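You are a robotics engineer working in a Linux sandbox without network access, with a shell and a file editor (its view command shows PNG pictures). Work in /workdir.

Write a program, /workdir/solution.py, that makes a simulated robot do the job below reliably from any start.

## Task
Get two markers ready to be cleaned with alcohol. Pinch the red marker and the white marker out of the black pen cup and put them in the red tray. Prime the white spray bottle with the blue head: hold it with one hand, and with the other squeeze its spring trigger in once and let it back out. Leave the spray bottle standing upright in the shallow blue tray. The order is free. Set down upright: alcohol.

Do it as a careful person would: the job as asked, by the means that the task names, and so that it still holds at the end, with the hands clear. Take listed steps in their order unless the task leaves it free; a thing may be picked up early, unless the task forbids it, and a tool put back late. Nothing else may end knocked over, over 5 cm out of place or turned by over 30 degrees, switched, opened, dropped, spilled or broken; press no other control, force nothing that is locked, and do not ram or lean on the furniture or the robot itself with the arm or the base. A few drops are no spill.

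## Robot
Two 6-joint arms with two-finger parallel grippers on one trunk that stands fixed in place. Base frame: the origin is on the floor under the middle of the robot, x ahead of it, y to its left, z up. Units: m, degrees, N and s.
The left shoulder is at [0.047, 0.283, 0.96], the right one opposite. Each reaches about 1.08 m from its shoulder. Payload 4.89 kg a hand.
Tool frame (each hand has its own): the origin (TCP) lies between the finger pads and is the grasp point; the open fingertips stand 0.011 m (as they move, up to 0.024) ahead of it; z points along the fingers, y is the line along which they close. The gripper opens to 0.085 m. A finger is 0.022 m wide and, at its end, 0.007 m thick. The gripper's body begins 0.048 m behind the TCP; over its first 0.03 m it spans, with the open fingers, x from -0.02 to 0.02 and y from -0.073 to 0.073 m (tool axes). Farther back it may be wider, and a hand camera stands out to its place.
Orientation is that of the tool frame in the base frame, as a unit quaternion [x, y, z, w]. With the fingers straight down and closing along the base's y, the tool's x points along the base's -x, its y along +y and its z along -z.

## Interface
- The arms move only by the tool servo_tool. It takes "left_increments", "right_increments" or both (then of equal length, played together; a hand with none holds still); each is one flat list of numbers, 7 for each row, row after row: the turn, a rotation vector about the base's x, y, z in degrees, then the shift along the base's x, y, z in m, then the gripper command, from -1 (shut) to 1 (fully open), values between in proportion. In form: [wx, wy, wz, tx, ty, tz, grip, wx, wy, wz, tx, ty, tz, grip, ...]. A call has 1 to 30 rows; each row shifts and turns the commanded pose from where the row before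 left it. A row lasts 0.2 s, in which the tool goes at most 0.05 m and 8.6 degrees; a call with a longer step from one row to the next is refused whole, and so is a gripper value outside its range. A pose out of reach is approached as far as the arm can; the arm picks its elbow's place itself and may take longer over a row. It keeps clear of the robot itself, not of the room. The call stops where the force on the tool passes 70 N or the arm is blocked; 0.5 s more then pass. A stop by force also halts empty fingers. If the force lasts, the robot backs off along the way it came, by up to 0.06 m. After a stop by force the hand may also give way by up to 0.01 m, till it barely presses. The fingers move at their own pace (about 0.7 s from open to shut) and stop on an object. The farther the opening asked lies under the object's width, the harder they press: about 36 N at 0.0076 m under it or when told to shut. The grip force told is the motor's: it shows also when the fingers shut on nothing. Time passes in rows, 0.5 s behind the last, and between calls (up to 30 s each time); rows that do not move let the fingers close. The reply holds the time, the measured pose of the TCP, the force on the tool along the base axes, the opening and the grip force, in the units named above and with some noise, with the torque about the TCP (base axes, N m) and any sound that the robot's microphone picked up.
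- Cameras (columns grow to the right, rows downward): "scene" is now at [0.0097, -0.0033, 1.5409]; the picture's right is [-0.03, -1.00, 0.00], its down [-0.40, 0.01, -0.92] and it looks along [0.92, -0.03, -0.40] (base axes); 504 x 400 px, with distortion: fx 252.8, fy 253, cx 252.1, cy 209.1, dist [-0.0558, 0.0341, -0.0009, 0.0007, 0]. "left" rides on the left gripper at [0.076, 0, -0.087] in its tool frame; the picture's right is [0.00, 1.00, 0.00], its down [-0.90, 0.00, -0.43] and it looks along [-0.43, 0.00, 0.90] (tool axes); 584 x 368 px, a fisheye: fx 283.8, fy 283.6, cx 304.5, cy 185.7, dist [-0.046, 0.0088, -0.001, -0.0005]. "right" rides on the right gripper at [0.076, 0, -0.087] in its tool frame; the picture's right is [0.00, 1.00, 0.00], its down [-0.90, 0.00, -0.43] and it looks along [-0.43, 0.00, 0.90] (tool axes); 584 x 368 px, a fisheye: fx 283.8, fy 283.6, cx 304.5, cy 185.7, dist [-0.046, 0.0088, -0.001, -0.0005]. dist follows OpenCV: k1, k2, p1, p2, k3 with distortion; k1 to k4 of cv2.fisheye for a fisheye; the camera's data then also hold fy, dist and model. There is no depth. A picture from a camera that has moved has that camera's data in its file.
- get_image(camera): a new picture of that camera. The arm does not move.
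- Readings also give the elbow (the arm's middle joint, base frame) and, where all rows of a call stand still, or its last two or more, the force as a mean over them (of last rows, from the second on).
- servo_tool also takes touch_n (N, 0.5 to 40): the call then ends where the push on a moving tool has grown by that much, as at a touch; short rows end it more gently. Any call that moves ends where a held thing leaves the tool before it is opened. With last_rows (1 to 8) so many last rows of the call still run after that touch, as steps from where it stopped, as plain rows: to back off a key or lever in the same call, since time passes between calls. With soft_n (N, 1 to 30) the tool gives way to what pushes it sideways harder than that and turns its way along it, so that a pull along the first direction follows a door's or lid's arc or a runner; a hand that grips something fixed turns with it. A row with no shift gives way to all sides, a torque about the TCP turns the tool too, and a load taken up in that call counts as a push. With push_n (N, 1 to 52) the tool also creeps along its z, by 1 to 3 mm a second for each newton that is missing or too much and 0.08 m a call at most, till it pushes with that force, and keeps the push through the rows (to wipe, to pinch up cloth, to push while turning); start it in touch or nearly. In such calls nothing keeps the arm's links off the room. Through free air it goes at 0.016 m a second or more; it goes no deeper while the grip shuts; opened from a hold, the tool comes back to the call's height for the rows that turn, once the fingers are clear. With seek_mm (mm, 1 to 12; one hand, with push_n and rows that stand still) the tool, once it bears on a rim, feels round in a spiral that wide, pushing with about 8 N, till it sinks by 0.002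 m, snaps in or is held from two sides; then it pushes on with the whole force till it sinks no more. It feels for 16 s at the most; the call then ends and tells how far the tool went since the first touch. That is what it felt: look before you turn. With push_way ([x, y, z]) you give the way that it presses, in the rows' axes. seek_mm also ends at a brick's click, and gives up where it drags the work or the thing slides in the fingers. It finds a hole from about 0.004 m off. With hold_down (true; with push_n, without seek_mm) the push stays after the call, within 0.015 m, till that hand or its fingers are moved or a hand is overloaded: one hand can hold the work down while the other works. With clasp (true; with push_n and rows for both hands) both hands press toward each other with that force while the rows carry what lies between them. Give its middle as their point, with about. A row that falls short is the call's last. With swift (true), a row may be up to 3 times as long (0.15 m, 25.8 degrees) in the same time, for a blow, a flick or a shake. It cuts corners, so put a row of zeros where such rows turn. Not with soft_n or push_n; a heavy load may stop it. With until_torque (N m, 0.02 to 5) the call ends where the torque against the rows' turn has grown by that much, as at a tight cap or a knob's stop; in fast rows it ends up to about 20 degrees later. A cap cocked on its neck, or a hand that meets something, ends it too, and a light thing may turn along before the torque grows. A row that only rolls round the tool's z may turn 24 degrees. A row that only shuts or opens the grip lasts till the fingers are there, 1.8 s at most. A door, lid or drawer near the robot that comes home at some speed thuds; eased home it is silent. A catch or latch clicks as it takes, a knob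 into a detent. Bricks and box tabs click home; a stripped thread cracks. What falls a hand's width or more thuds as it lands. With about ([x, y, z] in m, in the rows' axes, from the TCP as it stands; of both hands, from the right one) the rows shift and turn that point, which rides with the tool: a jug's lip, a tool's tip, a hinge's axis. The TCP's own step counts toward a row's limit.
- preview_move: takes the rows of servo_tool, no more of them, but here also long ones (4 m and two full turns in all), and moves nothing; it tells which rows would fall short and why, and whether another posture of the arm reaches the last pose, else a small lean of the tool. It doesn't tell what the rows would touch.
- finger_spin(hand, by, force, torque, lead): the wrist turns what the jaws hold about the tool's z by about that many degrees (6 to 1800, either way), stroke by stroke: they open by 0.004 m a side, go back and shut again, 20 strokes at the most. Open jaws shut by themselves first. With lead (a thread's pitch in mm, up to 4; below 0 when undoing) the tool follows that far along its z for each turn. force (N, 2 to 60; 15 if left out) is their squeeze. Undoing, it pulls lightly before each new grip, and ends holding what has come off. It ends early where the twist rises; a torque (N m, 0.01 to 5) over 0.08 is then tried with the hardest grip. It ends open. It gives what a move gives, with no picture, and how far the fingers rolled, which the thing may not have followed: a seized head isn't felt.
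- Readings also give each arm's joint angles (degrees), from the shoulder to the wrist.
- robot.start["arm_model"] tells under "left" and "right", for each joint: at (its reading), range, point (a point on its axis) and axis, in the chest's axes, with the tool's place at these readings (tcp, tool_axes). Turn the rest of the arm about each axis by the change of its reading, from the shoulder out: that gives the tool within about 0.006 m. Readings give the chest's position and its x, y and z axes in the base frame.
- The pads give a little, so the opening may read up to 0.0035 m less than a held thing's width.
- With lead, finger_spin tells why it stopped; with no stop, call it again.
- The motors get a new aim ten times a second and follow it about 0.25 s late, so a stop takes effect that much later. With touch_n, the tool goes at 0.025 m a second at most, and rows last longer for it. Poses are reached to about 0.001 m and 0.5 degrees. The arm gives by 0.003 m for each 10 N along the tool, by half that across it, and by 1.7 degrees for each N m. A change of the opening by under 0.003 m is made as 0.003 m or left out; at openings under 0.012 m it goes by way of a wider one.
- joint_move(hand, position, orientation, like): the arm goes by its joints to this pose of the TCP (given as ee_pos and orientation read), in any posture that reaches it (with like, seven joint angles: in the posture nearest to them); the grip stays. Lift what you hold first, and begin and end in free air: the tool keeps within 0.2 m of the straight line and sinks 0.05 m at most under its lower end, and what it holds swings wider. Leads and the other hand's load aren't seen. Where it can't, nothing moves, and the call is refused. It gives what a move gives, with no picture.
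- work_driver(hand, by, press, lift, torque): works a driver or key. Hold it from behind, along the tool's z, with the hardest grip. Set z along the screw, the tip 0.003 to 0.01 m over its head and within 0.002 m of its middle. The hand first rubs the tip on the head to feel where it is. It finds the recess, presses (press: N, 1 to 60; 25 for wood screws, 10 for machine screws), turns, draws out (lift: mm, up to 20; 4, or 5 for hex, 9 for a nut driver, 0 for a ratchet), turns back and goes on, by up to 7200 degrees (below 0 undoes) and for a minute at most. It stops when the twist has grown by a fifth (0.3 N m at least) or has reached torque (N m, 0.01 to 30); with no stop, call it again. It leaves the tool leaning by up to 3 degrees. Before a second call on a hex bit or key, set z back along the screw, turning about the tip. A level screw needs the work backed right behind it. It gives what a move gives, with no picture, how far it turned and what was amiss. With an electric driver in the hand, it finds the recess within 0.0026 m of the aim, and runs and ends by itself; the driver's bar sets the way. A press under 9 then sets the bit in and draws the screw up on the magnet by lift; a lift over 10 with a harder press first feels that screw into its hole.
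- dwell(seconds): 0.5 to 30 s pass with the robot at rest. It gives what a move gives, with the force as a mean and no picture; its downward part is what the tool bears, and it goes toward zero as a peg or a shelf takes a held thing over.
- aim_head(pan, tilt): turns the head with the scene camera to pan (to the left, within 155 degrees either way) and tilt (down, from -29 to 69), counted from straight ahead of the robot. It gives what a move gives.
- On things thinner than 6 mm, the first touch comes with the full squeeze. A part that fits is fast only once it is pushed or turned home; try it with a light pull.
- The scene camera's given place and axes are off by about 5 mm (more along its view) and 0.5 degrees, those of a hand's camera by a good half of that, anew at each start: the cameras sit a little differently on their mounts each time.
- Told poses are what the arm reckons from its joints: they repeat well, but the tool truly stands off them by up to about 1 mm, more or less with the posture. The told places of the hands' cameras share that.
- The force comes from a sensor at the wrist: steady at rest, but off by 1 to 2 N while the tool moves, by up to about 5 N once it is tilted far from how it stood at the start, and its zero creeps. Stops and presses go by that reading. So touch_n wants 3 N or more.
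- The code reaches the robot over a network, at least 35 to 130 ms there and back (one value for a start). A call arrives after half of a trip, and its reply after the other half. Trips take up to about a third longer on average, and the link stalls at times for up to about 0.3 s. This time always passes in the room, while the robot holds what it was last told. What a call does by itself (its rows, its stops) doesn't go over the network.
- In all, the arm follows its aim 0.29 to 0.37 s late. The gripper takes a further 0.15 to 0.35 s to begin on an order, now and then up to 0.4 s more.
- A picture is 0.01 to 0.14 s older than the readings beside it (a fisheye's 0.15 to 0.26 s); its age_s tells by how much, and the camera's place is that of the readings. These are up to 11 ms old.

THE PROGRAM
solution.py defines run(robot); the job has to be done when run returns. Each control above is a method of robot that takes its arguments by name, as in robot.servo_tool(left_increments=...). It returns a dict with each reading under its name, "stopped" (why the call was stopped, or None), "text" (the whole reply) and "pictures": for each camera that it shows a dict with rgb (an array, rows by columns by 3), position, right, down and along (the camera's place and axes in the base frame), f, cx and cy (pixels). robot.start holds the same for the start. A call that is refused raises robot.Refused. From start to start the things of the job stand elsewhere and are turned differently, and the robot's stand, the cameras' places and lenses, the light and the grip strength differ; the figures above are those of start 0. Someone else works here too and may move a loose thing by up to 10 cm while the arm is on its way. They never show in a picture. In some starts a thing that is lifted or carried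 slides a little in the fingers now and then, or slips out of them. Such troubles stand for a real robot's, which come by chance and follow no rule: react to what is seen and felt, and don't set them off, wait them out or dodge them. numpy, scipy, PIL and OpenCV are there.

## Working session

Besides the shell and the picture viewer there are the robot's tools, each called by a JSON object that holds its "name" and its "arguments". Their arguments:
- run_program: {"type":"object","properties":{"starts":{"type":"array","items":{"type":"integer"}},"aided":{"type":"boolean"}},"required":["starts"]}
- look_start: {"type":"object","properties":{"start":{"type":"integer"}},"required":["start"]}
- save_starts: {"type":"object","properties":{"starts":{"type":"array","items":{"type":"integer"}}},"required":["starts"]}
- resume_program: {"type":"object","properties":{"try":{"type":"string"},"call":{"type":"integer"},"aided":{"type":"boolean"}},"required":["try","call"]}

Start 0 reads:
t: 0.0
left_ee_pos: [0.4022, 0.2515, 1.2761]
left_orientation: [0.0, 1.0, 0.0, 0.0]
left_wrist_force: [0.0, 0.0, 0.0]
left_moment: [0.0, 0.0, 0.0]
left_grip_width: 0.085
left_grip_force: 0.1
left_joint angles: [5.6, -14.5, 0.0, 82.6, 68.1, 90.0, 5.6]
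left_elbow: [-0.0472, 0.423, 1.3711]
right_ee_pos: [0.3743, -0.1025, 1.2757]
right_orientation: [0.0, 1.0, 0.0, 0.0]
right_wrist_force: [0.0, 0.0, 0.0]
right_moment: [0.0, 0.0, 0.0]
right_grip_width: 0.085
right_grip_force: 0.0
right_joint angles: [27.9, -5.6, 0.0, 75.5, 69.8, 90.0, 27.9]
right_elbow: [0.02, -0.433, 1.383]
chest position: [-0.0001, 0.0002, 0.9599]
chest axes: [[1.0, 0.0, 0.0], [0.0, 1.0, 0.0], [0.0, 0.0, 1.0]]
head pan, tilt: [-2.0, 23.4]
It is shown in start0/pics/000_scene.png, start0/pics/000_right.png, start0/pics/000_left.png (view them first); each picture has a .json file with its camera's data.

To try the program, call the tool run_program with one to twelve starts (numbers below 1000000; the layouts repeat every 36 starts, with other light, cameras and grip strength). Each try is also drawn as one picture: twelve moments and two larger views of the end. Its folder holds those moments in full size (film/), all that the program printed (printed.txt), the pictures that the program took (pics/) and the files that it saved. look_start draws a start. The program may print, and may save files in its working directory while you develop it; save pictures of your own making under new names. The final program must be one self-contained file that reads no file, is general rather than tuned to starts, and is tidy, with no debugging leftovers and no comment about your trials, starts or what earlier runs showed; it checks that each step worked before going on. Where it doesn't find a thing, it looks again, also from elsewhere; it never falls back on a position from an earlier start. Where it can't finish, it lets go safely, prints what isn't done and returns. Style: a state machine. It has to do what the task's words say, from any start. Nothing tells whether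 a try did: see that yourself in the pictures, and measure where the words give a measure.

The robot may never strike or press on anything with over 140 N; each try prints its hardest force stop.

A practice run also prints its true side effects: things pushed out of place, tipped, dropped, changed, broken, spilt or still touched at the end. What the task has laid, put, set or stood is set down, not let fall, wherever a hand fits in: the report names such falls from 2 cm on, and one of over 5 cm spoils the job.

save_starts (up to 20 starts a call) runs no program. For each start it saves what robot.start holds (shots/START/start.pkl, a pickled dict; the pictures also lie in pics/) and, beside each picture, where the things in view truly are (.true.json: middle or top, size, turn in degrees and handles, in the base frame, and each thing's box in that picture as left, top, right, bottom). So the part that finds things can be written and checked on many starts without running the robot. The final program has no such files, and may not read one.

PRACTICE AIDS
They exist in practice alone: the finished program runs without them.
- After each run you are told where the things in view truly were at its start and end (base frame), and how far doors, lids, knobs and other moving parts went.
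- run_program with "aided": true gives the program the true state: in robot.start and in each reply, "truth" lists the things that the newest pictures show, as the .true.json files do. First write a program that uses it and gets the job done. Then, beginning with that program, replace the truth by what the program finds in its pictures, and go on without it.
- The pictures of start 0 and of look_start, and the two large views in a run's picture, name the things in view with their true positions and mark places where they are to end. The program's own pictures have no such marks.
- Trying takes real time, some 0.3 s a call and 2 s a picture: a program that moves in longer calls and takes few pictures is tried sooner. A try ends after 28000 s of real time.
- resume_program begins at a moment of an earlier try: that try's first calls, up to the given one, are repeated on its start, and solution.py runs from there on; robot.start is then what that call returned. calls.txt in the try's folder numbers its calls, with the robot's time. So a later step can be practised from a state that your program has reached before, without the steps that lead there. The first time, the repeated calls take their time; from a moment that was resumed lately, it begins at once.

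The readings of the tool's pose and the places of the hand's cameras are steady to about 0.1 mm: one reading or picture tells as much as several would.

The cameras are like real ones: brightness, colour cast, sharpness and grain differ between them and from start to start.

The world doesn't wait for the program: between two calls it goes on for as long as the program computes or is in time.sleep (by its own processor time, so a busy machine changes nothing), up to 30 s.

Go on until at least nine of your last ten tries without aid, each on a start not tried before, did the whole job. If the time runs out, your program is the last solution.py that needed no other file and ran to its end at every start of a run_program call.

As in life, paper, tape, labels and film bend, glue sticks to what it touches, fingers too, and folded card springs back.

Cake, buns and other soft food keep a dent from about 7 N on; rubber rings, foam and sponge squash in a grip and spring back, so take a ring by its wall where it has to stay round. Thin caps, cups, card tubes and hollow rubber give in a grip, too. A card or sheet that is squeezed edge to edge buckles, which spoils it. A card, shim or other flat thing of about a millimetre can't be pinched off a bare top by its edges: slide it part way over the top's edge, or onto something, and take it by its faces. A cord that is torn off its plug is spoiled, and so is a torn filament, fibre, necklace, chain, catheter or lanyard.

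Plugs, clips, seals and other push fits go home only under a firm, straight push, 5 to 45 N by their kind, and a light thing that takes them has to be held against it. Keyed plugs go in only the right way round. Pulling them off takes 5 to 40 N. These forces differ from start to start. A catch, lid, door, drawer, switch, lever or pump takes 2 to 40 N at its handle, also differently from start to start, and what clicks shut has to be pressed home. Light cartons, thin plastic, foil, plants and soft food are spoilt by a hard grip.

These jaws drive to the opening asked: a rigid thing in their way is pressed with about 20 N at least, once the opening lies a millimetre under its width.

```bash
cd /workdir; ls -laR . | head -50; cat start0/pics/*.json; nproc; free -g; python3 -V; python3 -c "import cv2, scipy, numpy; print(cv2.__version__, scipy.__version__, numpy.__version__)"; pip list 2>/dev/null
```

```text
.:
total 16
drwxr-xr-x  4 agent agent 4096 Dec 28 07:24 .
drwxr-xr-x 22 root  root  4096 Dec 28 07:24 ..
drwxr-xr-x  2 agent agent 4096 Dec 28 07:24 pics
drwxr-xr-x  3 agent agent 4096 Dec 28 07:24 start0

./pics:
total 8
drwxr-xr-x 2 agent agent 4096 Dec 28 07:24 .
drwxr-xr-x 4 agent agent 4096 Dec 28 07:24 ..

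./start0:
total 12
drwxr-xr-x 3 agent agent 4096 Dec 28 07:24 .
drwxr-xr-x 4 agent agent 4096 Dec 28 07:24 ..
drwxr-xr-x 2 agent agent 4096 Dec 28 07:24 pics

./start0/pics:
total 860
drwxr-xr-x 2 agent agent   4096 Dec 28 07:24 .
drwxr-xr-x 3 agent agent   4096 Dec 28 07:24 ..
-rw-r--r-- 1 agent agent    273 Jan  1  1970 000_left.json
-rw-r--r-- 1 agent agent 289911 Jan  1  1970 000_left.png
-rw-r--r-- 1 agent agent    274 Jan  1  1970 000_right.json
-rw-r--r-- 1 agent agent 291309 Jan  1  1970 000_right.png
-rw-r--r-- 1 agent agent    279 Jan  1  1970 000_scene.json
-rw-r--r-- 1 agent agent 273439 Jan  1  1970 000_scene.png
{"position": [0.3266, 0.2512, 1.3629], "right": [-0.0005, 1.0, -0.0004], "down": [0.9025, 0.0007, 0.4307], "along": [0.4307, -0.0002, -0.9025], "f": 283.8, "cx": 304.5, "cy": 185.7, "fy": 283.6, "dist": [-0.046, 0.0088, -0.001, -0.0005], "model": "fisheye", "age_s": 0.211}{"position": [0.2987, -0.1025, 1.3616], "right": [0.0006, 1.0, -0.0004], "down": [0.9027, -0.0004, 0.4301], "along": [0.4301, -0.0005, -0.9027], "f": 283.8, "cx": 304.5, "cy": 185.7, "fy": 283.6, "dist": [-0.046, 0.0088, -0.001, -0.0005], "model": "fisheye", "age_s": 0.186}{"position": [0.0097, -0.0033, 1.5409], "right": [-0.0347, -0.9994, 0.0], "down": [-0.3962, 0.0138, -0.9181], "along": [0.9175, -0.0319, -0.3965], "f": 252.8, "cx": 252.1, "cy": 209.1, "fy": 253.0, "dist": [-0.0558, 0.0341, -0.0009, 0.0007, 0], "model": "radial", "age_s": 0.037}2
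               total        used        free      shared  buff/cache   available
Mem:               3           0           3           0           0           3
Swap:              0           0           0
Python 3.13.15
4.12.0 1.16.1 2.3.5
```

View /workdir/start0/pics/000_scene.png

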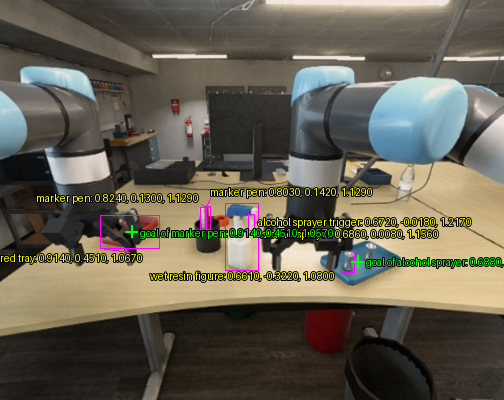

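View /workdir/start0/pics/000_right.png

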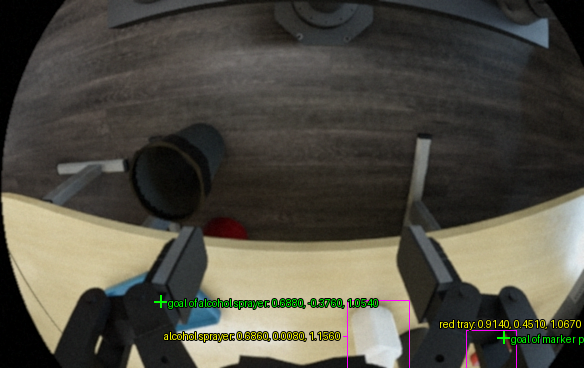

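View /workdir/start0/pics/000_left.png

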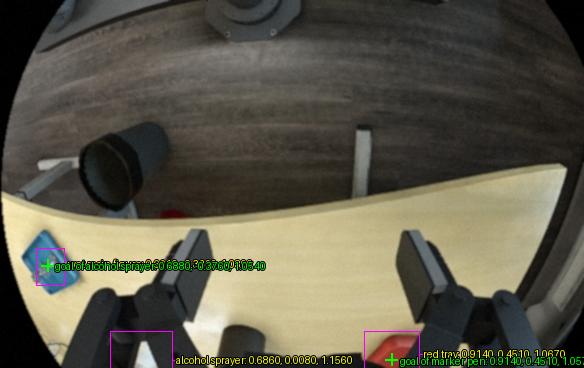

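{"name": "save_starts", "arguments": {"starts": [0,1,2,3,4,5,6,7,8,9,10,11,12,13,14,15,16,17]}}

```text
shots/0: start.pkl, pics/000_scene.true.json, pics/000_right.true.json, pics/000_left.true.json
shots/1: start.pkl, pics/000_scene.true.json, pics/000_right.true.json, pics/000_left.true.json
shots/2: start.pkl, pics/000_scene.true.json, pics/000_right.true.json, pics/000_left.true.json
shots/3: start.pkl, pics/000_scene.true.json, pics/000_right.true.json, pics/000_left.true.json
shots/4: start.pkl, pics/000_scene.true.json, pics/000_right.true.json, pics/000_left.true.json
shots/5: start.pkl, pics/000_scene.true.json, pics/000_right.true.json, pics/000_left.true.json
shots/6: start.pkl, pics/000_scene.true.json, pics/000_right.true.json, pics/000_left.true.json
shots/7: start.pkl, pics/000_scene.true.json, pics/000_right.true.json, pics/000_left.true.json
shots/8: start.pkl, pics/000_scene.true.json, pics/000_right.true.json, pics/000_left.true.json
shots/9: start.pkl, pics/000_scene.true.json, pics/000_right.true.json, pics/000_left.true.json
shots/10: start.pkl, pics/000_scene.true.json, pics/000_right.true.json, pics/000_left.true.json
shots/11: start.pkl, pics/000_scene.true.json, pics/000_right.true.json, pics/000_left.true.json
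shots/12: start.pkl, pics/000_scene.true.json, pics/000_right.true.json, pics/000_left.true.json
shots/13: start.pkl, pics/000_scene.true.json, pics/000_right.true.json, pics/000_left.true.json
shots/14: start.pkl, pics/000_scene.true.json, pics/000_right.true.json, pics/000_left.true.json
shots/15: start.pkl, pics/000_scene.true.json, pics/000_right.true.json, pics/000_left.true.json
shots/16: start.pkl, pics/000_scene.true.json, pics/000_right.true.json, pics/000_left.true.json
shots/17: start.pkl, pics/000_scene.true.json, pics/000_right.true.json, pics/000_left.true.json
```

```bash
cd /workdir; cat shots/0/pics/000_scene.true.json; echo; ls shots/0/pics; python3 -c "
import pickle
d=pickle.load(open('shots/0/start.pkl','rb'))
for k,v in d.items():
    if k=='pictures':
        for c,p in v.items(): print(c,{a:(b.shape if a=='rgb' else b) for a,b in p.items()})
    else: print(k,repr(v))
"
```

```text
{"time_s": 0.0, "things": [{"name": "alcohol sprayer", "centre": [0.686, 0.008, 1.156], "size": [0.098, 0.05, 0.212], "yaw": 61.0, "tilt": 0, "foot_top_z": [1.05, 1.262], "box": [225, 203, 258, 270]}, {"name": "alcohol sprayer trigger", "centre": [0.672, -0.018, 1.217], "handles": [[0.668, -0.024, 1.211], [0.668, -0.024, 1.211]], "moves": "turns", "axis": [0.87, -0.49, 0.0], "pivot": [0.674, -0.015, 1.235], "now": -0.0, "shut_open": [0.0, 20.0], "box": [248, 214, 254, 230]}, {"name": "drip tray", "top": [0.688, -0.376, 1.054], "size": [0.232, 0.132], "yaw": -63.0}, {"name": "marker pen", "centre": [0.824, 0.13, 1.129], "size": [0.014, 0.014, 0.15], "yaw": 0.0, "tilt": 0, "foot_top_z": [1.054, 1.204], "box": [205, 206, 210, 229]}, {"name": "red tray", "centre": [0.914, 0.451, 1.067], "size": [0.2, 0.13, 0.035], "yaw": 163.0, "tilt": 0, "foot_top_z": [1.05, 1.085], "box":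 [100, 215, 159, 248]}, {"name": "marker pen", "centre": [0.803, 0.142, 1.129], "size": [0.014, 0.014, 0.15], "yaw": 0.0, "tilt": 0, "foot_top_z": [1.054, 1.204], "box": [200, 207, 206, 229]}, {"name": "wet resin figure", "centre": [0.661, -0.322, 1.08], "size": [0.034, 0.034, 0.052], "yaw": 117.0, "tilt": 0, "foot_top_z": [1.054, 1.106], "box": [341, 251, 354, 272]}]}
000_left.json
000_left.png
000_left.true.json
000_right.json
000_right.png
000_right.true.json
000_scene.json
000_scene.png
000_scene.true.json
stopped None
text 't: 0.0\nleft_ee_pos: [0.4022, 0.2515, 1.2761]\nleft_orientation: [0.0, 1.0, 0.0, 0.0]\nleft_wrist_force: [0.0, 0.0, 0.0]\nleft_moment: [0.0, 0.0, 0.0]\nleft_grip_width: 0.085\nleft_grip_force: 0.1\nleft_joint angles: [5.6, -14.5, 0.0, 82.6, 68.1, 90.0, 5.6]\nleft_elbow: [-0.0472, 0.423, 1.3711]\nright_ee_pos: [0.3743, -0.1025, 1.2757]\nright_orientation: [0.0, 1.0, 0.0, 0.0]\nright_wrist_force: [0.0, 0.0, 0.0]\nright_moment: [0.0, 0.0, 0.0]\nright_grip_width: 0.085\nright_grip_force: 0.0\nright_joint angles: [27.9, -5.6, 0.0, 75.5, 69.8, 90.0, 27.9]\nright_elbow: [0.02, -0.433, 1.383]\nchest position: [-0.0001, 0.0002, 0.9599]\nchest axes: [[1.0, 0.0, 0.0], [0.0, 1.0, 0.0], [0.0, 0.0, 1.0]]\nhead pan, tilt: [-2.0, 23.4]'
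t 0.0
left_ee_pos [0.4022, 0.2515, 1.2761]
left_orientation [0.0, 1.0, 0.0, 0.0]
left_wrist_force [0.0, 0.0, 0.0]
left_moment [0.0, 0.0, 0.0]
left_grip_width 0.085
left_grip_force 0.1
left_joint angles [5.6, -14.5, 0.0, 82.6, 68.1, 90.0, 5.6]
left_elbow [-0.0472, 0.423, 1.3711]
right_ee_pos [0.3743, -0.1025, 1.2757]
right_orientation [0.0, 1.0, 0.0, 0.0]
right_wrist_force [0.0, 0.0, 0.0]
right_moment [0.0, 0.0, 0.0]
right_grip_width 0.085
right_grip_force 0.0
right_joint angles [27.9, -5.6, 0.0, 75.5, 69.8, 90.0, 27.9]
right_elbow [0.02, -0.433, 1.383]
chest position [-0.0001, 0.0002, 0.9599]
chest axes [[1.0, 0.0, 0.0], [0.0, 1.0, 0.0], [0.0, 0.0, 1.0]]
head pan, tilt [-2.0, 23.4]
scene {'position': array([ 0.0097, -0.0033,  1.5409]), 'right': array([-0.0347, -0.9994,  0.    ]), 'down': array([-0.3962,  0.0138, -0.9181]), 'along': array([ 0.9175, -0.0319, -0.3965]), 'f': 252.8, 'cx': 252.1, 'cy': 209.1, 'fy': 253.0, 'dist': array([-0.0558,  0.0341, -0.0009,  0.0007,  0.    ]), 'model': 'radial', 'age_s': 0.037, 'rgb': (400, 504, 3)}
right {'position': array([ 0.2987, -0.1025,  1.3616]), 'right': array([ 6.e-04,  1.e+00, -4.e-04]), 'down': array([ 9.027e-01, -4.000e-04,  4.301e-01]), 'along': array([ 4.301e-01, -5.000e-04, -9.027e-01]), 'f': 283.8, 'cx': 304.5, 'cy': 185.7, 'fy': 283.6, 'dist': array([-0.046 ,  0.0088, -0.001 , -0.0005]), 'model': 'fisheye', 'age_s': 0.186, 'rgb': (368, 584, 3)}
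left {'position': array([0.3266, 0.2512, 1.3629]), 'right': array([-5.e-04,  1.e+00, -4.e-04]), 'down': array([9.025e-01, 7.000e-04, 4.307e-01]), 'along': array([ 4.307e-01, -2.000e-04, -9.025e-01]), 'f': 283.8, 'cx': 304.5, 'cy': 185.7, 'fy': 283.6, 'dist': array([-0.046 ,  0.0088, -0.001 , -0.0005]), 'model': 'fisheye', 'age_s': 0.211, 'rgb': (368, 584, 3)}
arm_model {'left': {'at': [5.6, -14.54, 0.0, 82.57, 68.06, 89.95, 5.6], 'range': [[-170.0, 170.0], [-95.0, 112.0], [0.0, 0.0], [2.0, 164.0], [-66.0, 273.0], [-170.0, 170.0], [-175.0, 175.0]], 'point': [[0.06, 0.42, 0.0], [0.0465, 0.2827, 0.0], [0.0465, 0.2827, 0.0], [-0.0468, 0.4234, 0.4114], [0.315, 0.388, 0.5581], [0.3026, 0.2616, 0.5581], [0.4021, 0.2518, 0.4581]], 'axis': [[0.0, 0.0, -1.0], [0.0975, 0.9952, 0.0], [0.0, 0.0, 0.0], [0.0975, 0.9952, 0.0], [-0.0975, -0.9952, 0.0], [0.9952, -0.0975, 0.0006], [-0.0005, 0.0009, 1.0]], 'slides': [False, False, False, False, False, False, False], 'tcp': [0.4022, 0.2516, 0.3161], 'tool_axes': [[-1.0, 0.0, -0.0005], [0.0, 1.0, -0.0009], [0.0005, -0.0009, -1.0]]}, 'right': {'at': [27.85, -5.62, 0.0, 75.5, 69.84, 90.03, 27.89], 'range': [[-170.0, 170.0], [-95.0, 112.0], [0.0, 0.0], [2.0, 164.0], [-66.0, 273.0], [-170.0, 170.0], [-175.0, 175.0]], 'point': [[0.06, -0.42, 0.0], [-0.0045, -0.298, 0.0], [-0.0045, -0.298, 0.0], [0.0199, -0.4333, 0.423], [0.3454, -0.2613, 0.5578], [0.286, -0.149, 0.5578], [0.3744, -0.1024, 0.4578]], 'axis': [[0.0, 0.0, 1.0], [-0.4672, 0.8842, 0.0], [0.0, 0.0, 0.0], [-0.4672, 0.8842, 0.0], [0.4672, -0.8842, 0.0], [-0.8842, -0.4672, 0.0006], [-0.0003, -0.0007, -1.0]], 'slides': [False, False, False, False, False, False, False], 'tcp': [0.3744, -0.1025, 0.3157], 'tool_axes': [[-1.0, 0.0007, 0.0003], [0.0007, 1.0, -0.0007], [-0.0003, -0.0007, -1.0]]}}
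```

{"name": "save_starts", "arguments": {"starts": [18,19,20,21,22,23,24,25,26,27,28,29,30,31,32,33,34,35]}}

```text
shots/18: start.pkl, pics/000_scene.true.json, pics/000_right.true.json, pics/000_left.true.json
shots/19: start.pkl, pics/000_scene.true.json, pics/000_right.true.json, pics/000_left.true.json
shots/20: start.pkl, pics/000_scene.true.json, pics/000_right.true.json, pics/000_left.true.json
shots/21: start.pkl, pics/000_scene.true.json, pics/000_right.true.json, pics/000_left.true.json
shots/22: start.pkl, pics/000_scene.true.json, pics/000_right.true.json, pics/000_left.true.json
shots/23: start.pkl, pics/000_scene.true.json, pics/000_right.true.json, pics/000_left.true.json
shots/24: start.pkl, pics/000_scene.true.json, pics/000_right.true.json, pics/000_left.true.json
shots/25: start.pkl, pics/000_scene.true.json, pics/000_right.true.json, pics/000_left.true.json
shots/26: start.pkl, pics/000_scene.true.json, pics/000_right.true.json, pics/000_left.true.json
shots/27: start.pkl, pics/000_scene.true.json, pics/000_right.true.json, pics/000_left.true.json
shots/28: start.pkl, pics/000_scene.true.json, pics/000_right.true.json, pics/000_left.true.json
shots/29: start.pkl, pics/000_scene.true.json, pics/000_right.true.json, pics/000_left.true.json
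shots/30: start.pkl, pics/000_scene.true.json, pics/000_right.true.json, pics/000_left.true.json
shots/31: start.pkl, pics/000_scene.true.json, pics/000_right.true.json, pics/000_left.true.json
shots/32: start.pkl, pics/000_scene.true.json, pics/000_right.true.json, pics/000_left.true.json
shots/33: start.pkl, pics/000_scene.true.json, pics/000_right.true.json, pics/000_left.true.json
shots/34: start.pkl, pics/000_scene.true.json, pics/000_right.true.json, pics/000_left.true.json
shots/35: start.pkl, pics/000_scene.true.json, pics/000_right.true.json, pics/000_left.true.json
```

```bash
cd /workdir; cat > summ.py <<'E'
import json,pickle,numpy as np
for s in range(36):
    d=pickle.load(open(f'shots/{s}/start.pkl','rb'))
    T={}
    for c in ['scene','left','right']:
        for t in json.load(open(f'shots/{s}/pics/000_{c}.true.json'))['things']:
            T[(t['name'],tuple(t.get('centre',t.get('top'))))]=t
    print('==',s,'L',d['left_ee_pos'],'R',d['right_ee_pos'],'ch',d['chest position'][2],'cam',d['pictures']['scene']['position'],d['head pan, tilt'])
    for k in sorted(T):
        t=T[k]
        print('   ',t['name'][:23].ljust(23),k[1],t.get('size',t.get('handles',[0])[0]),t.get('yaw'),t.get('tilt',''))
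E
python3 summ.py | head -150
```

```text
== 0 L [0.4022, 0.2515, 1.2761] R [0.3743, -0.1025, 1.2757] ch 0.9599 cam [ 0.0097 -0.0033  1.5409] [-2.0, 23.4]
    alcohol sprayer         (0.686, 0.008, 1.156) [0.098, 0.05, 0.212] 61.0 0
    alcohol sprayer trigger (0.672, -0.018, 1.217) [0.668, -0.024, 1.211] None 
    drip tray               (0.688, -0.376, 1.054) [0.232, 0.132] -63.0 
    marker pen              (0.803, 0.142, 1.129) [0.014, 0.014, 0.15] 0.0 0
    marker pen              (0.824, 0.13, 1.129) [0.014, 0.014, 0.15] 0.0 0
    red tray                (0.914, 0.451, 1.067) [0.2, 0.13, 0.035] 163.0 0
    wet resin figure        (0.661, -0.322, 1.08) [0.034, 0.034, 0.052] 117.0 0
== 1 L [0.3463, 0.1753, 1.3318] R [0.3672, -0.1264, 1.3068] ch 0.9599 cam [0.0058 0.0038 1.5241] [2.3, 33.5]
    alcohol sprayer         (0.926, -0.051, 1.156) [0.098, 0.05, 0.212] 44.0 0
    alcohol sprayer trigger (0.905, -0.072, 1.217) [0.9, -0.077, 1.211] None 
    drip tray               (0.695, -0.234, 1.054) [0.232, 0.132] 47.0 
    drip tray               (0.695, -0.234, 1.062) [0.24, 0.14, 0.025] 47.0 0
    marker pen              (0.803, 0.092, 1.129) [0.014, 0.014, 0.15] 0.0 0
    marker pen              (0.824, 0.08, 1.129) [0.014, 0.014, 0.15] 0.0 0
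    red tray                (0.855, 0.287, 1.067) [0.2, 0.13, 0.035] 155.0 0
    wet resin figure        (0.654, -0.278, 1.08) [0.034, 0.034, 0.052] -133.0 0
    wet resin figure        (0.722, -0.205, 1.08) [0.034, 0.034, 0.052] -133.0 0
== 2 L [0.4143, 0.2319, 1.2753] R [0.3629, -0.1374, 1.2753] ch 0.9601 cam [0.0067 0.0097 1.5286] [6.0, 30.8]
    alcohol sprayer         (0.904, 0.023, 1.156) [0.098, 0.05, 0.212] 115.0 0
    alcohol sprayer trigger (0.917, -0.004, 1.217) [0.92, -0.011, 1.211] None 
    drip tray               (0.717, -0.282, 1.054) [0.232, 0.132] 128.0 
    drip tray               (0.717, -0.282, 1.062) [0.24, 0.14, 0.025] 128.0 0
    marker pen              (0.803, 0.192, 1.129) [0.014, 0.014, 0.15] 0.0 0
    marker pen              (0.824, 0.18, 1.129) [0.014, 0.014, 0.15] 0.0 0
    pen cup                 (0.81, 0.18, 1.097) [0.09, 0.09, 0.095] 0.0 0
    red tray                (0.634, 0.419, 1.067) [0.2, 0.13, 0.035] -145.0 0
    wet resin figure        (0.693, -0.25, 1.08) [0.034, 0.034, 0.052] -52.0 0
== 3 L [0.4289, 0.2022, 1.2757] R [0.3523, -0.1621, 1.2761] ch 0.9602 cam [7.4000e-03 4.0000e-04 1.5293e+00] [0.2, 30.3]
    alcohol sprayer         (0.88, -0.111, 1.156) [0.098, 0.05, 0.212] 176.0 0
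    alcohol sprayer trigger (0.91, -0.113, 1.217) [0.917, -0.113, 1.211] None 
    drip tray               (0.812, -0.486, 1.054) [0.232, 0.132] 149.0 
    marker pen              (0.803, 0.142, 1.129) [0.014, 0.014, 0.15] 0.0 0
    marker pen              (0.824, 0.13, 1.129) [0.014, 0.014, 0.15] 0.0 0
    pen cup                 (0.81, 0.13, 1.097) [0.09, 0.09, 0.095] 0.0 0
    red tray                (0.62, 0.381, 1.067) [0.2, 0.13, 0.035] -136.0 0
== 4 L [0.3163, 0.2247, 1.3342] R [0.3812, -0.0755, 1.3135] ch 0.9601 cam [0.0069 0.007  1.5284] [4.3, 30.9]
    alcohol sprayer         (0.97, 0.206, 1.156) [0.098, 0.05, 0.212] -82.0 0
    alcohol sprayer trigger (0.966, 0.236, 1.217) [0.965, 0.243, 1.211] None 
    drip tray               (0.995, -0.253, 1.054) [0.232, 0.132] 67.0 
    marker pen              (0.853, 0.192, 1.129) [0.014, 0.014, 0.15] 0.0 0
    marker pen              (0.874, 0.18, 1.129) [0.014, 0.014, 0.15] 0.0 0
    red tray                (0.796, 0.39, 1.067) [0.2, 0.13, 0.035] -170.0 0
== 5 L [0.3391, 0.1882, 1.3051] R [0.3803, -0.0799, 1.2762] ch 0.96 cam [ 7.4000e-03 -1.3000e-03  1.5297e+00] [-0.8, 30.1]
    alcohol sprayer         (0.989, 0.047, 1.156) [0.098, 0.05, 0.212] 1.0 0
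    alcohol sprayer trigger (0.959, 0.046, 1.217) [0.952, 0.046, 1.211] None 
    drip tray               (0.781, -0.42, 1.054) [0.232, 0.132] -19.0 
    marker pen              (0.753, 0.192, 1.129) [0.014, 0.014, 0.15] 0.0 0
    marker pen              (0.774, 0.18, 1.129) [0.014, 0.014, 0.15] 0.0 0
    red tray                (0.736, 0.387, 1.067) [0.2, 0.13, 0.035] 154.0 0
== 6 L [0.4298, 0.2004, 1.2769] R [0.3858, -0.5813, 1.3072] ch 0.9598 cam [0.0081 0.0166 1.5392] [10.0, 24.3]
    alcohol sprayer         (0.79, -0.043, 1.156) [0.098, 0.05, 0.212] -65.0 0
    alcohol sprayer trigger (0.778, -0.015, 1.217) [0.775, -0.009, 1.211] None 
    drip tray               (0.692, -0.22, 1.054) [0.232, 0.132] -17.0 
    marker pen              (0.753, 0.192, 1.129) [0.014, 0.014, 0.15] 0.0 0
    marker pen              (0.774, 0.18, 1.129) [0.014, 0.014, 0.15] 0.0 0
    pen cup                 (0.76, 0.18, 1.097) [0.09, 0.09, 0.095] 0.0 0
    red tray                (0.572, 0.371, 1.067) [0.2, 0.13, 0.035] 8.0 0
== 7 L [0.3325, 0.1999, 1.3053] R [0.3789, -0.0852, 1.2762] ch 0.9599 cam [0.0083 0.0168 1.5408] [10.1, 23.4]
    alcohol sprayer         (0.89, -0.069, 1.156) [0.098, 0.05, 0.212] 74.0 0
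    alcohol sprayer trigger (0.882, -0.098, 1.217) [0.88, -0.104, 1.211] None 
    drip tray               (0.95, -0.278, 1.054) [0.232, 0.132] 125.0 
    marker pen              (0.753, 0.142, 1.129) [0.014, 0.014, 0.15] 0.0 0
    marker pen              (0.774, 0.13, 1.129) [0.014, 0.014, 0.15] 0.0 0
    red tray                (0.687, 0.404, 1.067) [0.2, 0.13, 0.035] -30.0 0
== 8 L [0.4036, 0.248, 1.2761] R [0.3747, -0.1026, 1.2763] ch 0.9602 cam [0.0028 0.0088 1.5173] [5.7, 37.9]
    alcohol sprayer         (0.809, -0.085, 1.156) [0.098, 0.05, 0.212] 62.0 0
    alcohol sprayer trigger (0.795, -0.112, 1.217) [0.792, -0.118, 1.211] None 
    drip tray               (0.701, -0.292, 1.054) [0.232, 0.132] -80.0 
    drip tray               (0.701, -0.292, 1.062) [0.24, 0.14, 0.025] -80.0 0
    marker pen              (0.853, 0.142, 1.129) [0.014, 0.014, 0.15] 0.0 0
    marker pen              (0.874, 0.13, 1.129) [0.014, 0.014, 0.15] 0.0 0
    red tray                (0.735, 0.447, 1.067) [0.2, 0.13, 0.035] 66.0 0
    wet resin figure        (0.691, -0.233, 1.08) [0.034, 0.034, 0.052] 100.0 0
== 9 L [0.3522, 0.1625, 1.3336] R [0.3657, -0.1308, 1.2763] ch 0.96 cam [ 0.0056 -0.0035  1.524 ] [-2.2, 33.6]
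    alcohol sprayer         (0.618, 0.014, 1.156) [0.098, 0.05, 0.212] -162.0 0
    alcohol sprayer trigger (0.646, 0.023, 1.217) [0.653, 0.025, 1.211] None 
    drip tray               (0.752, -0.476, 1.054) [0.232, 0.132] -17.0 
    marker pen              (0.753, 0.142, 1.129) [0.014, 0.014, 0.15] 0.0 0
    marker pen              (0.774, 0.13, 1.129) [0.014, 0.014, 0.15] 0.0 0
    red tray                (0.844, 0.491, 1.067) [0.2, 0.13, 0.035] 43.0 0
== 10 L [0.3458, 0.176, 1.3033] R [0.3711, -0.1148, 1.2767] ch 0.96 cam [0.0079 0.0136 1.5355] [8.2, 26.6]
    alcohol sprayer         (1.003, -0.151, 1.156) [0.098, 0.05, 0.212] 175.0 0
    drip tray               (0.822, -0.161, 1.054) [0.232, 0.132] -95.0 
    marker pen              (0.803, 0.142, 1.129) [0.014, 0.014, 0.15] 0.0 0
    marker pen              (0.824, 0.13, 1.129) [0.014, 0.014, 0.15] 0.0 0
    red tray                (0.603, 0.321, 1.067) [0.2, 0.13, 0.035] -60.0 0
== 11 L [0.3362, 0.1943, 1.299] R [0.3793, -0.08, 1.3405] ch 0.9599 cam [0.0103 0.0033 1.5465] [1.9, 20.0]
    alcohol sprayer         (0.909, 0.225, 1.156) [0.098, 0.05, 0.212] -102.0 0
    alcohol sprayer trigger (0.915, 0.254, 1.217) [0.917, 0.261, 1.211] None 
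    drip tray               (0.725, -0.295, 1.054) [0.232, 0.132] -160.0 
    marker pen              (0.803, 0.192, 1.129) [0.014, 0.014, 0.15] 0.0 0
    marker pen              (0.824, 0.18, 1.129) [0.014, 0.014, 0.15] 0.0 0
    red tray                (0.709, 0.376, 1.067) [0.2, 0.13, 0.035] -128.0 0
== 12 L [0.3831, -0.0606, 1.3053] R [0.3612, -0.428, 1.3213] ch 0.9601 cam [-0.0167 -0.0532  1.5132] [-37.5, 40.5]
    alcohol sprayer         (0.42, -0.461, 1.156) [0.098, 0.05, 0.212] -88.0 0
    alcohol sprayer trigger (0.419, -0.431, 1.217) [0.419, -0.424, 1.211] None 
    drip tray               (0.55, -0.824, 1.054) [0.232, 0.132] -92.0 
    marker pen              (0.668, -0.397, 1.129) [0.014, 0.014, 0.15] -45.0 0
    marker pen              (0.675, -0.42, 1.129) [0.014, 0.014, 0.15] -45.0 0
    pen cup                 (0.665, -0.41, 1.097) [0.09, 0.09, 0.095] -45.0 0
    red tray                (0.95, -0.233, 1.067) [0.2, 0.13, 0.035] -13.0 0
== 13 L [0.3441, 0.1794, 1.3252] R [0.3764, -0.0944, 1.3048] ch 0.9601 cam [ 0.0062 -0.0058  1.5259] [-3.6, 32.4]
    alcohol sprayer         (0.944, 0.038, 1.156) [0.098, 0.05, 0.212] -5.0 0
    alcohol sprayer trigger (0.914, 0.041, 1.217) [0.907, 0.041, 1.211] None 
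    drip tray               (0.672, -0.152, 1.054) [0.232, 0.132] -108.0 
    drip tray               (0.672, -0.152, 1.062) [0.24, 0.14, 0.025] -108.0 0
    marker pen              (0.853, 0.142, 1.129) [0.014, 0.014, 0.15] 0.0 0
    marker pen              (0.874, 0.13, 1.129) [0.014, 0.014, 0.15] 0.0 0
    red tray                (0.956, 0.338, 1.067) [0.2, 0.13, 0.035] -153.0 0
    wet resin figure        (0.659, -0.19, 1.08) [0.034, 0.034, 0.052] 72.0 0
    wet resin figure        (0.691, -0.095, 1.08) [0.034, 0.034, 0.052] 72.0 0
== 14 L [0.3364, 0.1948, 1.3278] R [0.3679, -0.1239, 1.3191] ch 0.9601 cam [0.0084 0.0042 1.5342] [2.5, 27.4]
    alcohol sprayer         (0.636, 0.068, 1.156) [0.098, 0.05, 0.212] 47.0 0
    alcohol sprayer trigger (0.615, 0.046, 1.217) [0.611, 0.041, 1.211] None 
    drip tray               (0.884, -0.239, 1.054) [0.232, 0.132] -123.0 
    marker pen              (0.753, 0.192, 1.129) [0.014, 0.014, 0.15] 0.0 0
    marker pen              (0.774, 0.18, 1.129) [0.014, 0.014, 0.15] 0.0 0
    red tray                (0.783, 0.432, 1.067) [0.2, 0.13, 0.035] 96.0 0
== 15 L [0.3997, 0.255, 1.2984] R [0.381, -0.5889, 1.3039] ch 0.9599 cam [0.0077 0.0205 1.5422] [12.3, 22.6]
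    alcohol sprayer         (0.755, -0.086, 1.156) [0.098, 0.05, 0.212] 56.0 0
    alcohol sprayer trigger (0.738, -0.11, 1.217) [0.734, -0.116, 1.211] None 
    marker pen              (0.753, 0.192, 1.129) [0.014, 0.014, 0.15] 0.0 0
    marker pen              (0.774, 0.18, 1.129) [0.014, 0.014, 0.15] 0.0 0
    pen cup                 (0.76, 0.18, 1.097) [0.09, 0.09, 0.095] 0.0 0
    red tray                (0.688, 0.432, 1.067) [0.2, 0.13, 0.035] 87.0 0
== 16 L [0.4543, 0.3279, 1.2762] R [0.3758, -0.0956, 1.315] ch 0.9601 cam [0.0039 0.0025 1.5193] [1.6, 36.6]
    alcohol sprayer         (0.683, 0.094, 1.156) [0.098, 0.05, 0.212] -23.0 0
    alcohol sprayer trigger (0.656, 0.105, 1.217) [0.65, 0.108, 1.211] None 
    drip tray               (0.851, -0.426, 1.054) [0.232, 0.132] -31.0 
    marker pen              (0.803, 0.192, 1.129) [0.014, 0.014, 0.15] 0.0 0
    marker pen              (0.824, 0.18, 1.129) [0.014, 0.014, 0.15] 0.0 0
    pen cup                 (0.81, 0.18, 1.097) [0.09, 0.09, 0.095] 0.0 0
    red tray                (0.671, 0.449, 1.067) [0.2, 0.13, 0.035] -78.0 0
== 17 L [0.357, 0.1525, 1.2763] R [0.3781, -0.5961, 1.2759] ch 0.9601 cam [0.0075 0.0018 1.5301] [1.1, 29.9]
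    alcohol sprayer         (0.812, -0.146, 1.156) [0.098, 0.05, 0.212] 53.0 0
    alcohol sprayer trigger (0.795, -0.17, 1.217) [0.79, -0.176, 1.211] None 
    drip tray               (0.844, -0.405, 1.054) [0.232, 0.132] -101.0 
    marker pen              (0.753, 0.192, 1.129) [0.014, 0.014, 0.15] 0.0 0
    marker pen              (0.774, 0.18, 1.129) [0.014, 0.014, 0.15] 0.0 0
    pen cup                 (0.76, 0.18, 1.097) [0.09, 0.09, 0.095] 0.0 0
    red tray                (0.872, 0.534, 1.067) [0.2, 0.13, 0.035] 136.0 0
== 18 L [0.3575, 0.1501, 1.3057] R [0.3767, -0.5957, 1.2754] ch 0.9601 cam [0.0061 0.0054 1.5256] [3.3, 32.6]
    alcohol sprayer         (0.724, -0.047, 1.156) [0.098, 0.05, 0.212] -177.0 0
    alcohol sprayer trigger (0.754, -0.045, 1.217) [0.761, -0.045, 1.211] None 
    drip tray               (0.646, -0.238, 1.054) [0.232, 0.132] -24.0 
    marker pen              (0.753, 0.142, 1.129) [0.014, 0.014, 0.15] 0.0 0
    marker pen              (0.774, 0.13, 1.129) [0.014, 0.014, 0.15] 0.0 0
    red tray                (0.709, 0.357, 1.067) [0.2, 0.13, 0.035] 109.0 0
== 19 L [0.4181, 0.2237, 1.2758] R [0.3546, -0.1572, 1.3171] ch 0.96 cam [ 0.0105 -0.0045  1.5498] [-2.7, 18.1]
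```

```bash
cd /workdir; mkdir -p v; python3 -c "
import pickle,numpy as np
from PIL import Image
for k in range(3):
    W=Image.new('RGB',(504*4,400*3))
    for i in range(12):
        d=pickle.load(open(f'shots/{k*12+i}/start.pkl','rb'))
        W.paste(Image.fromarray(d['pictures']['scene']['rgb']),(504*(i%4),400*(i//4)))
    W.save(f'v/all{k}.png')
"
```

```text
(no output)
```

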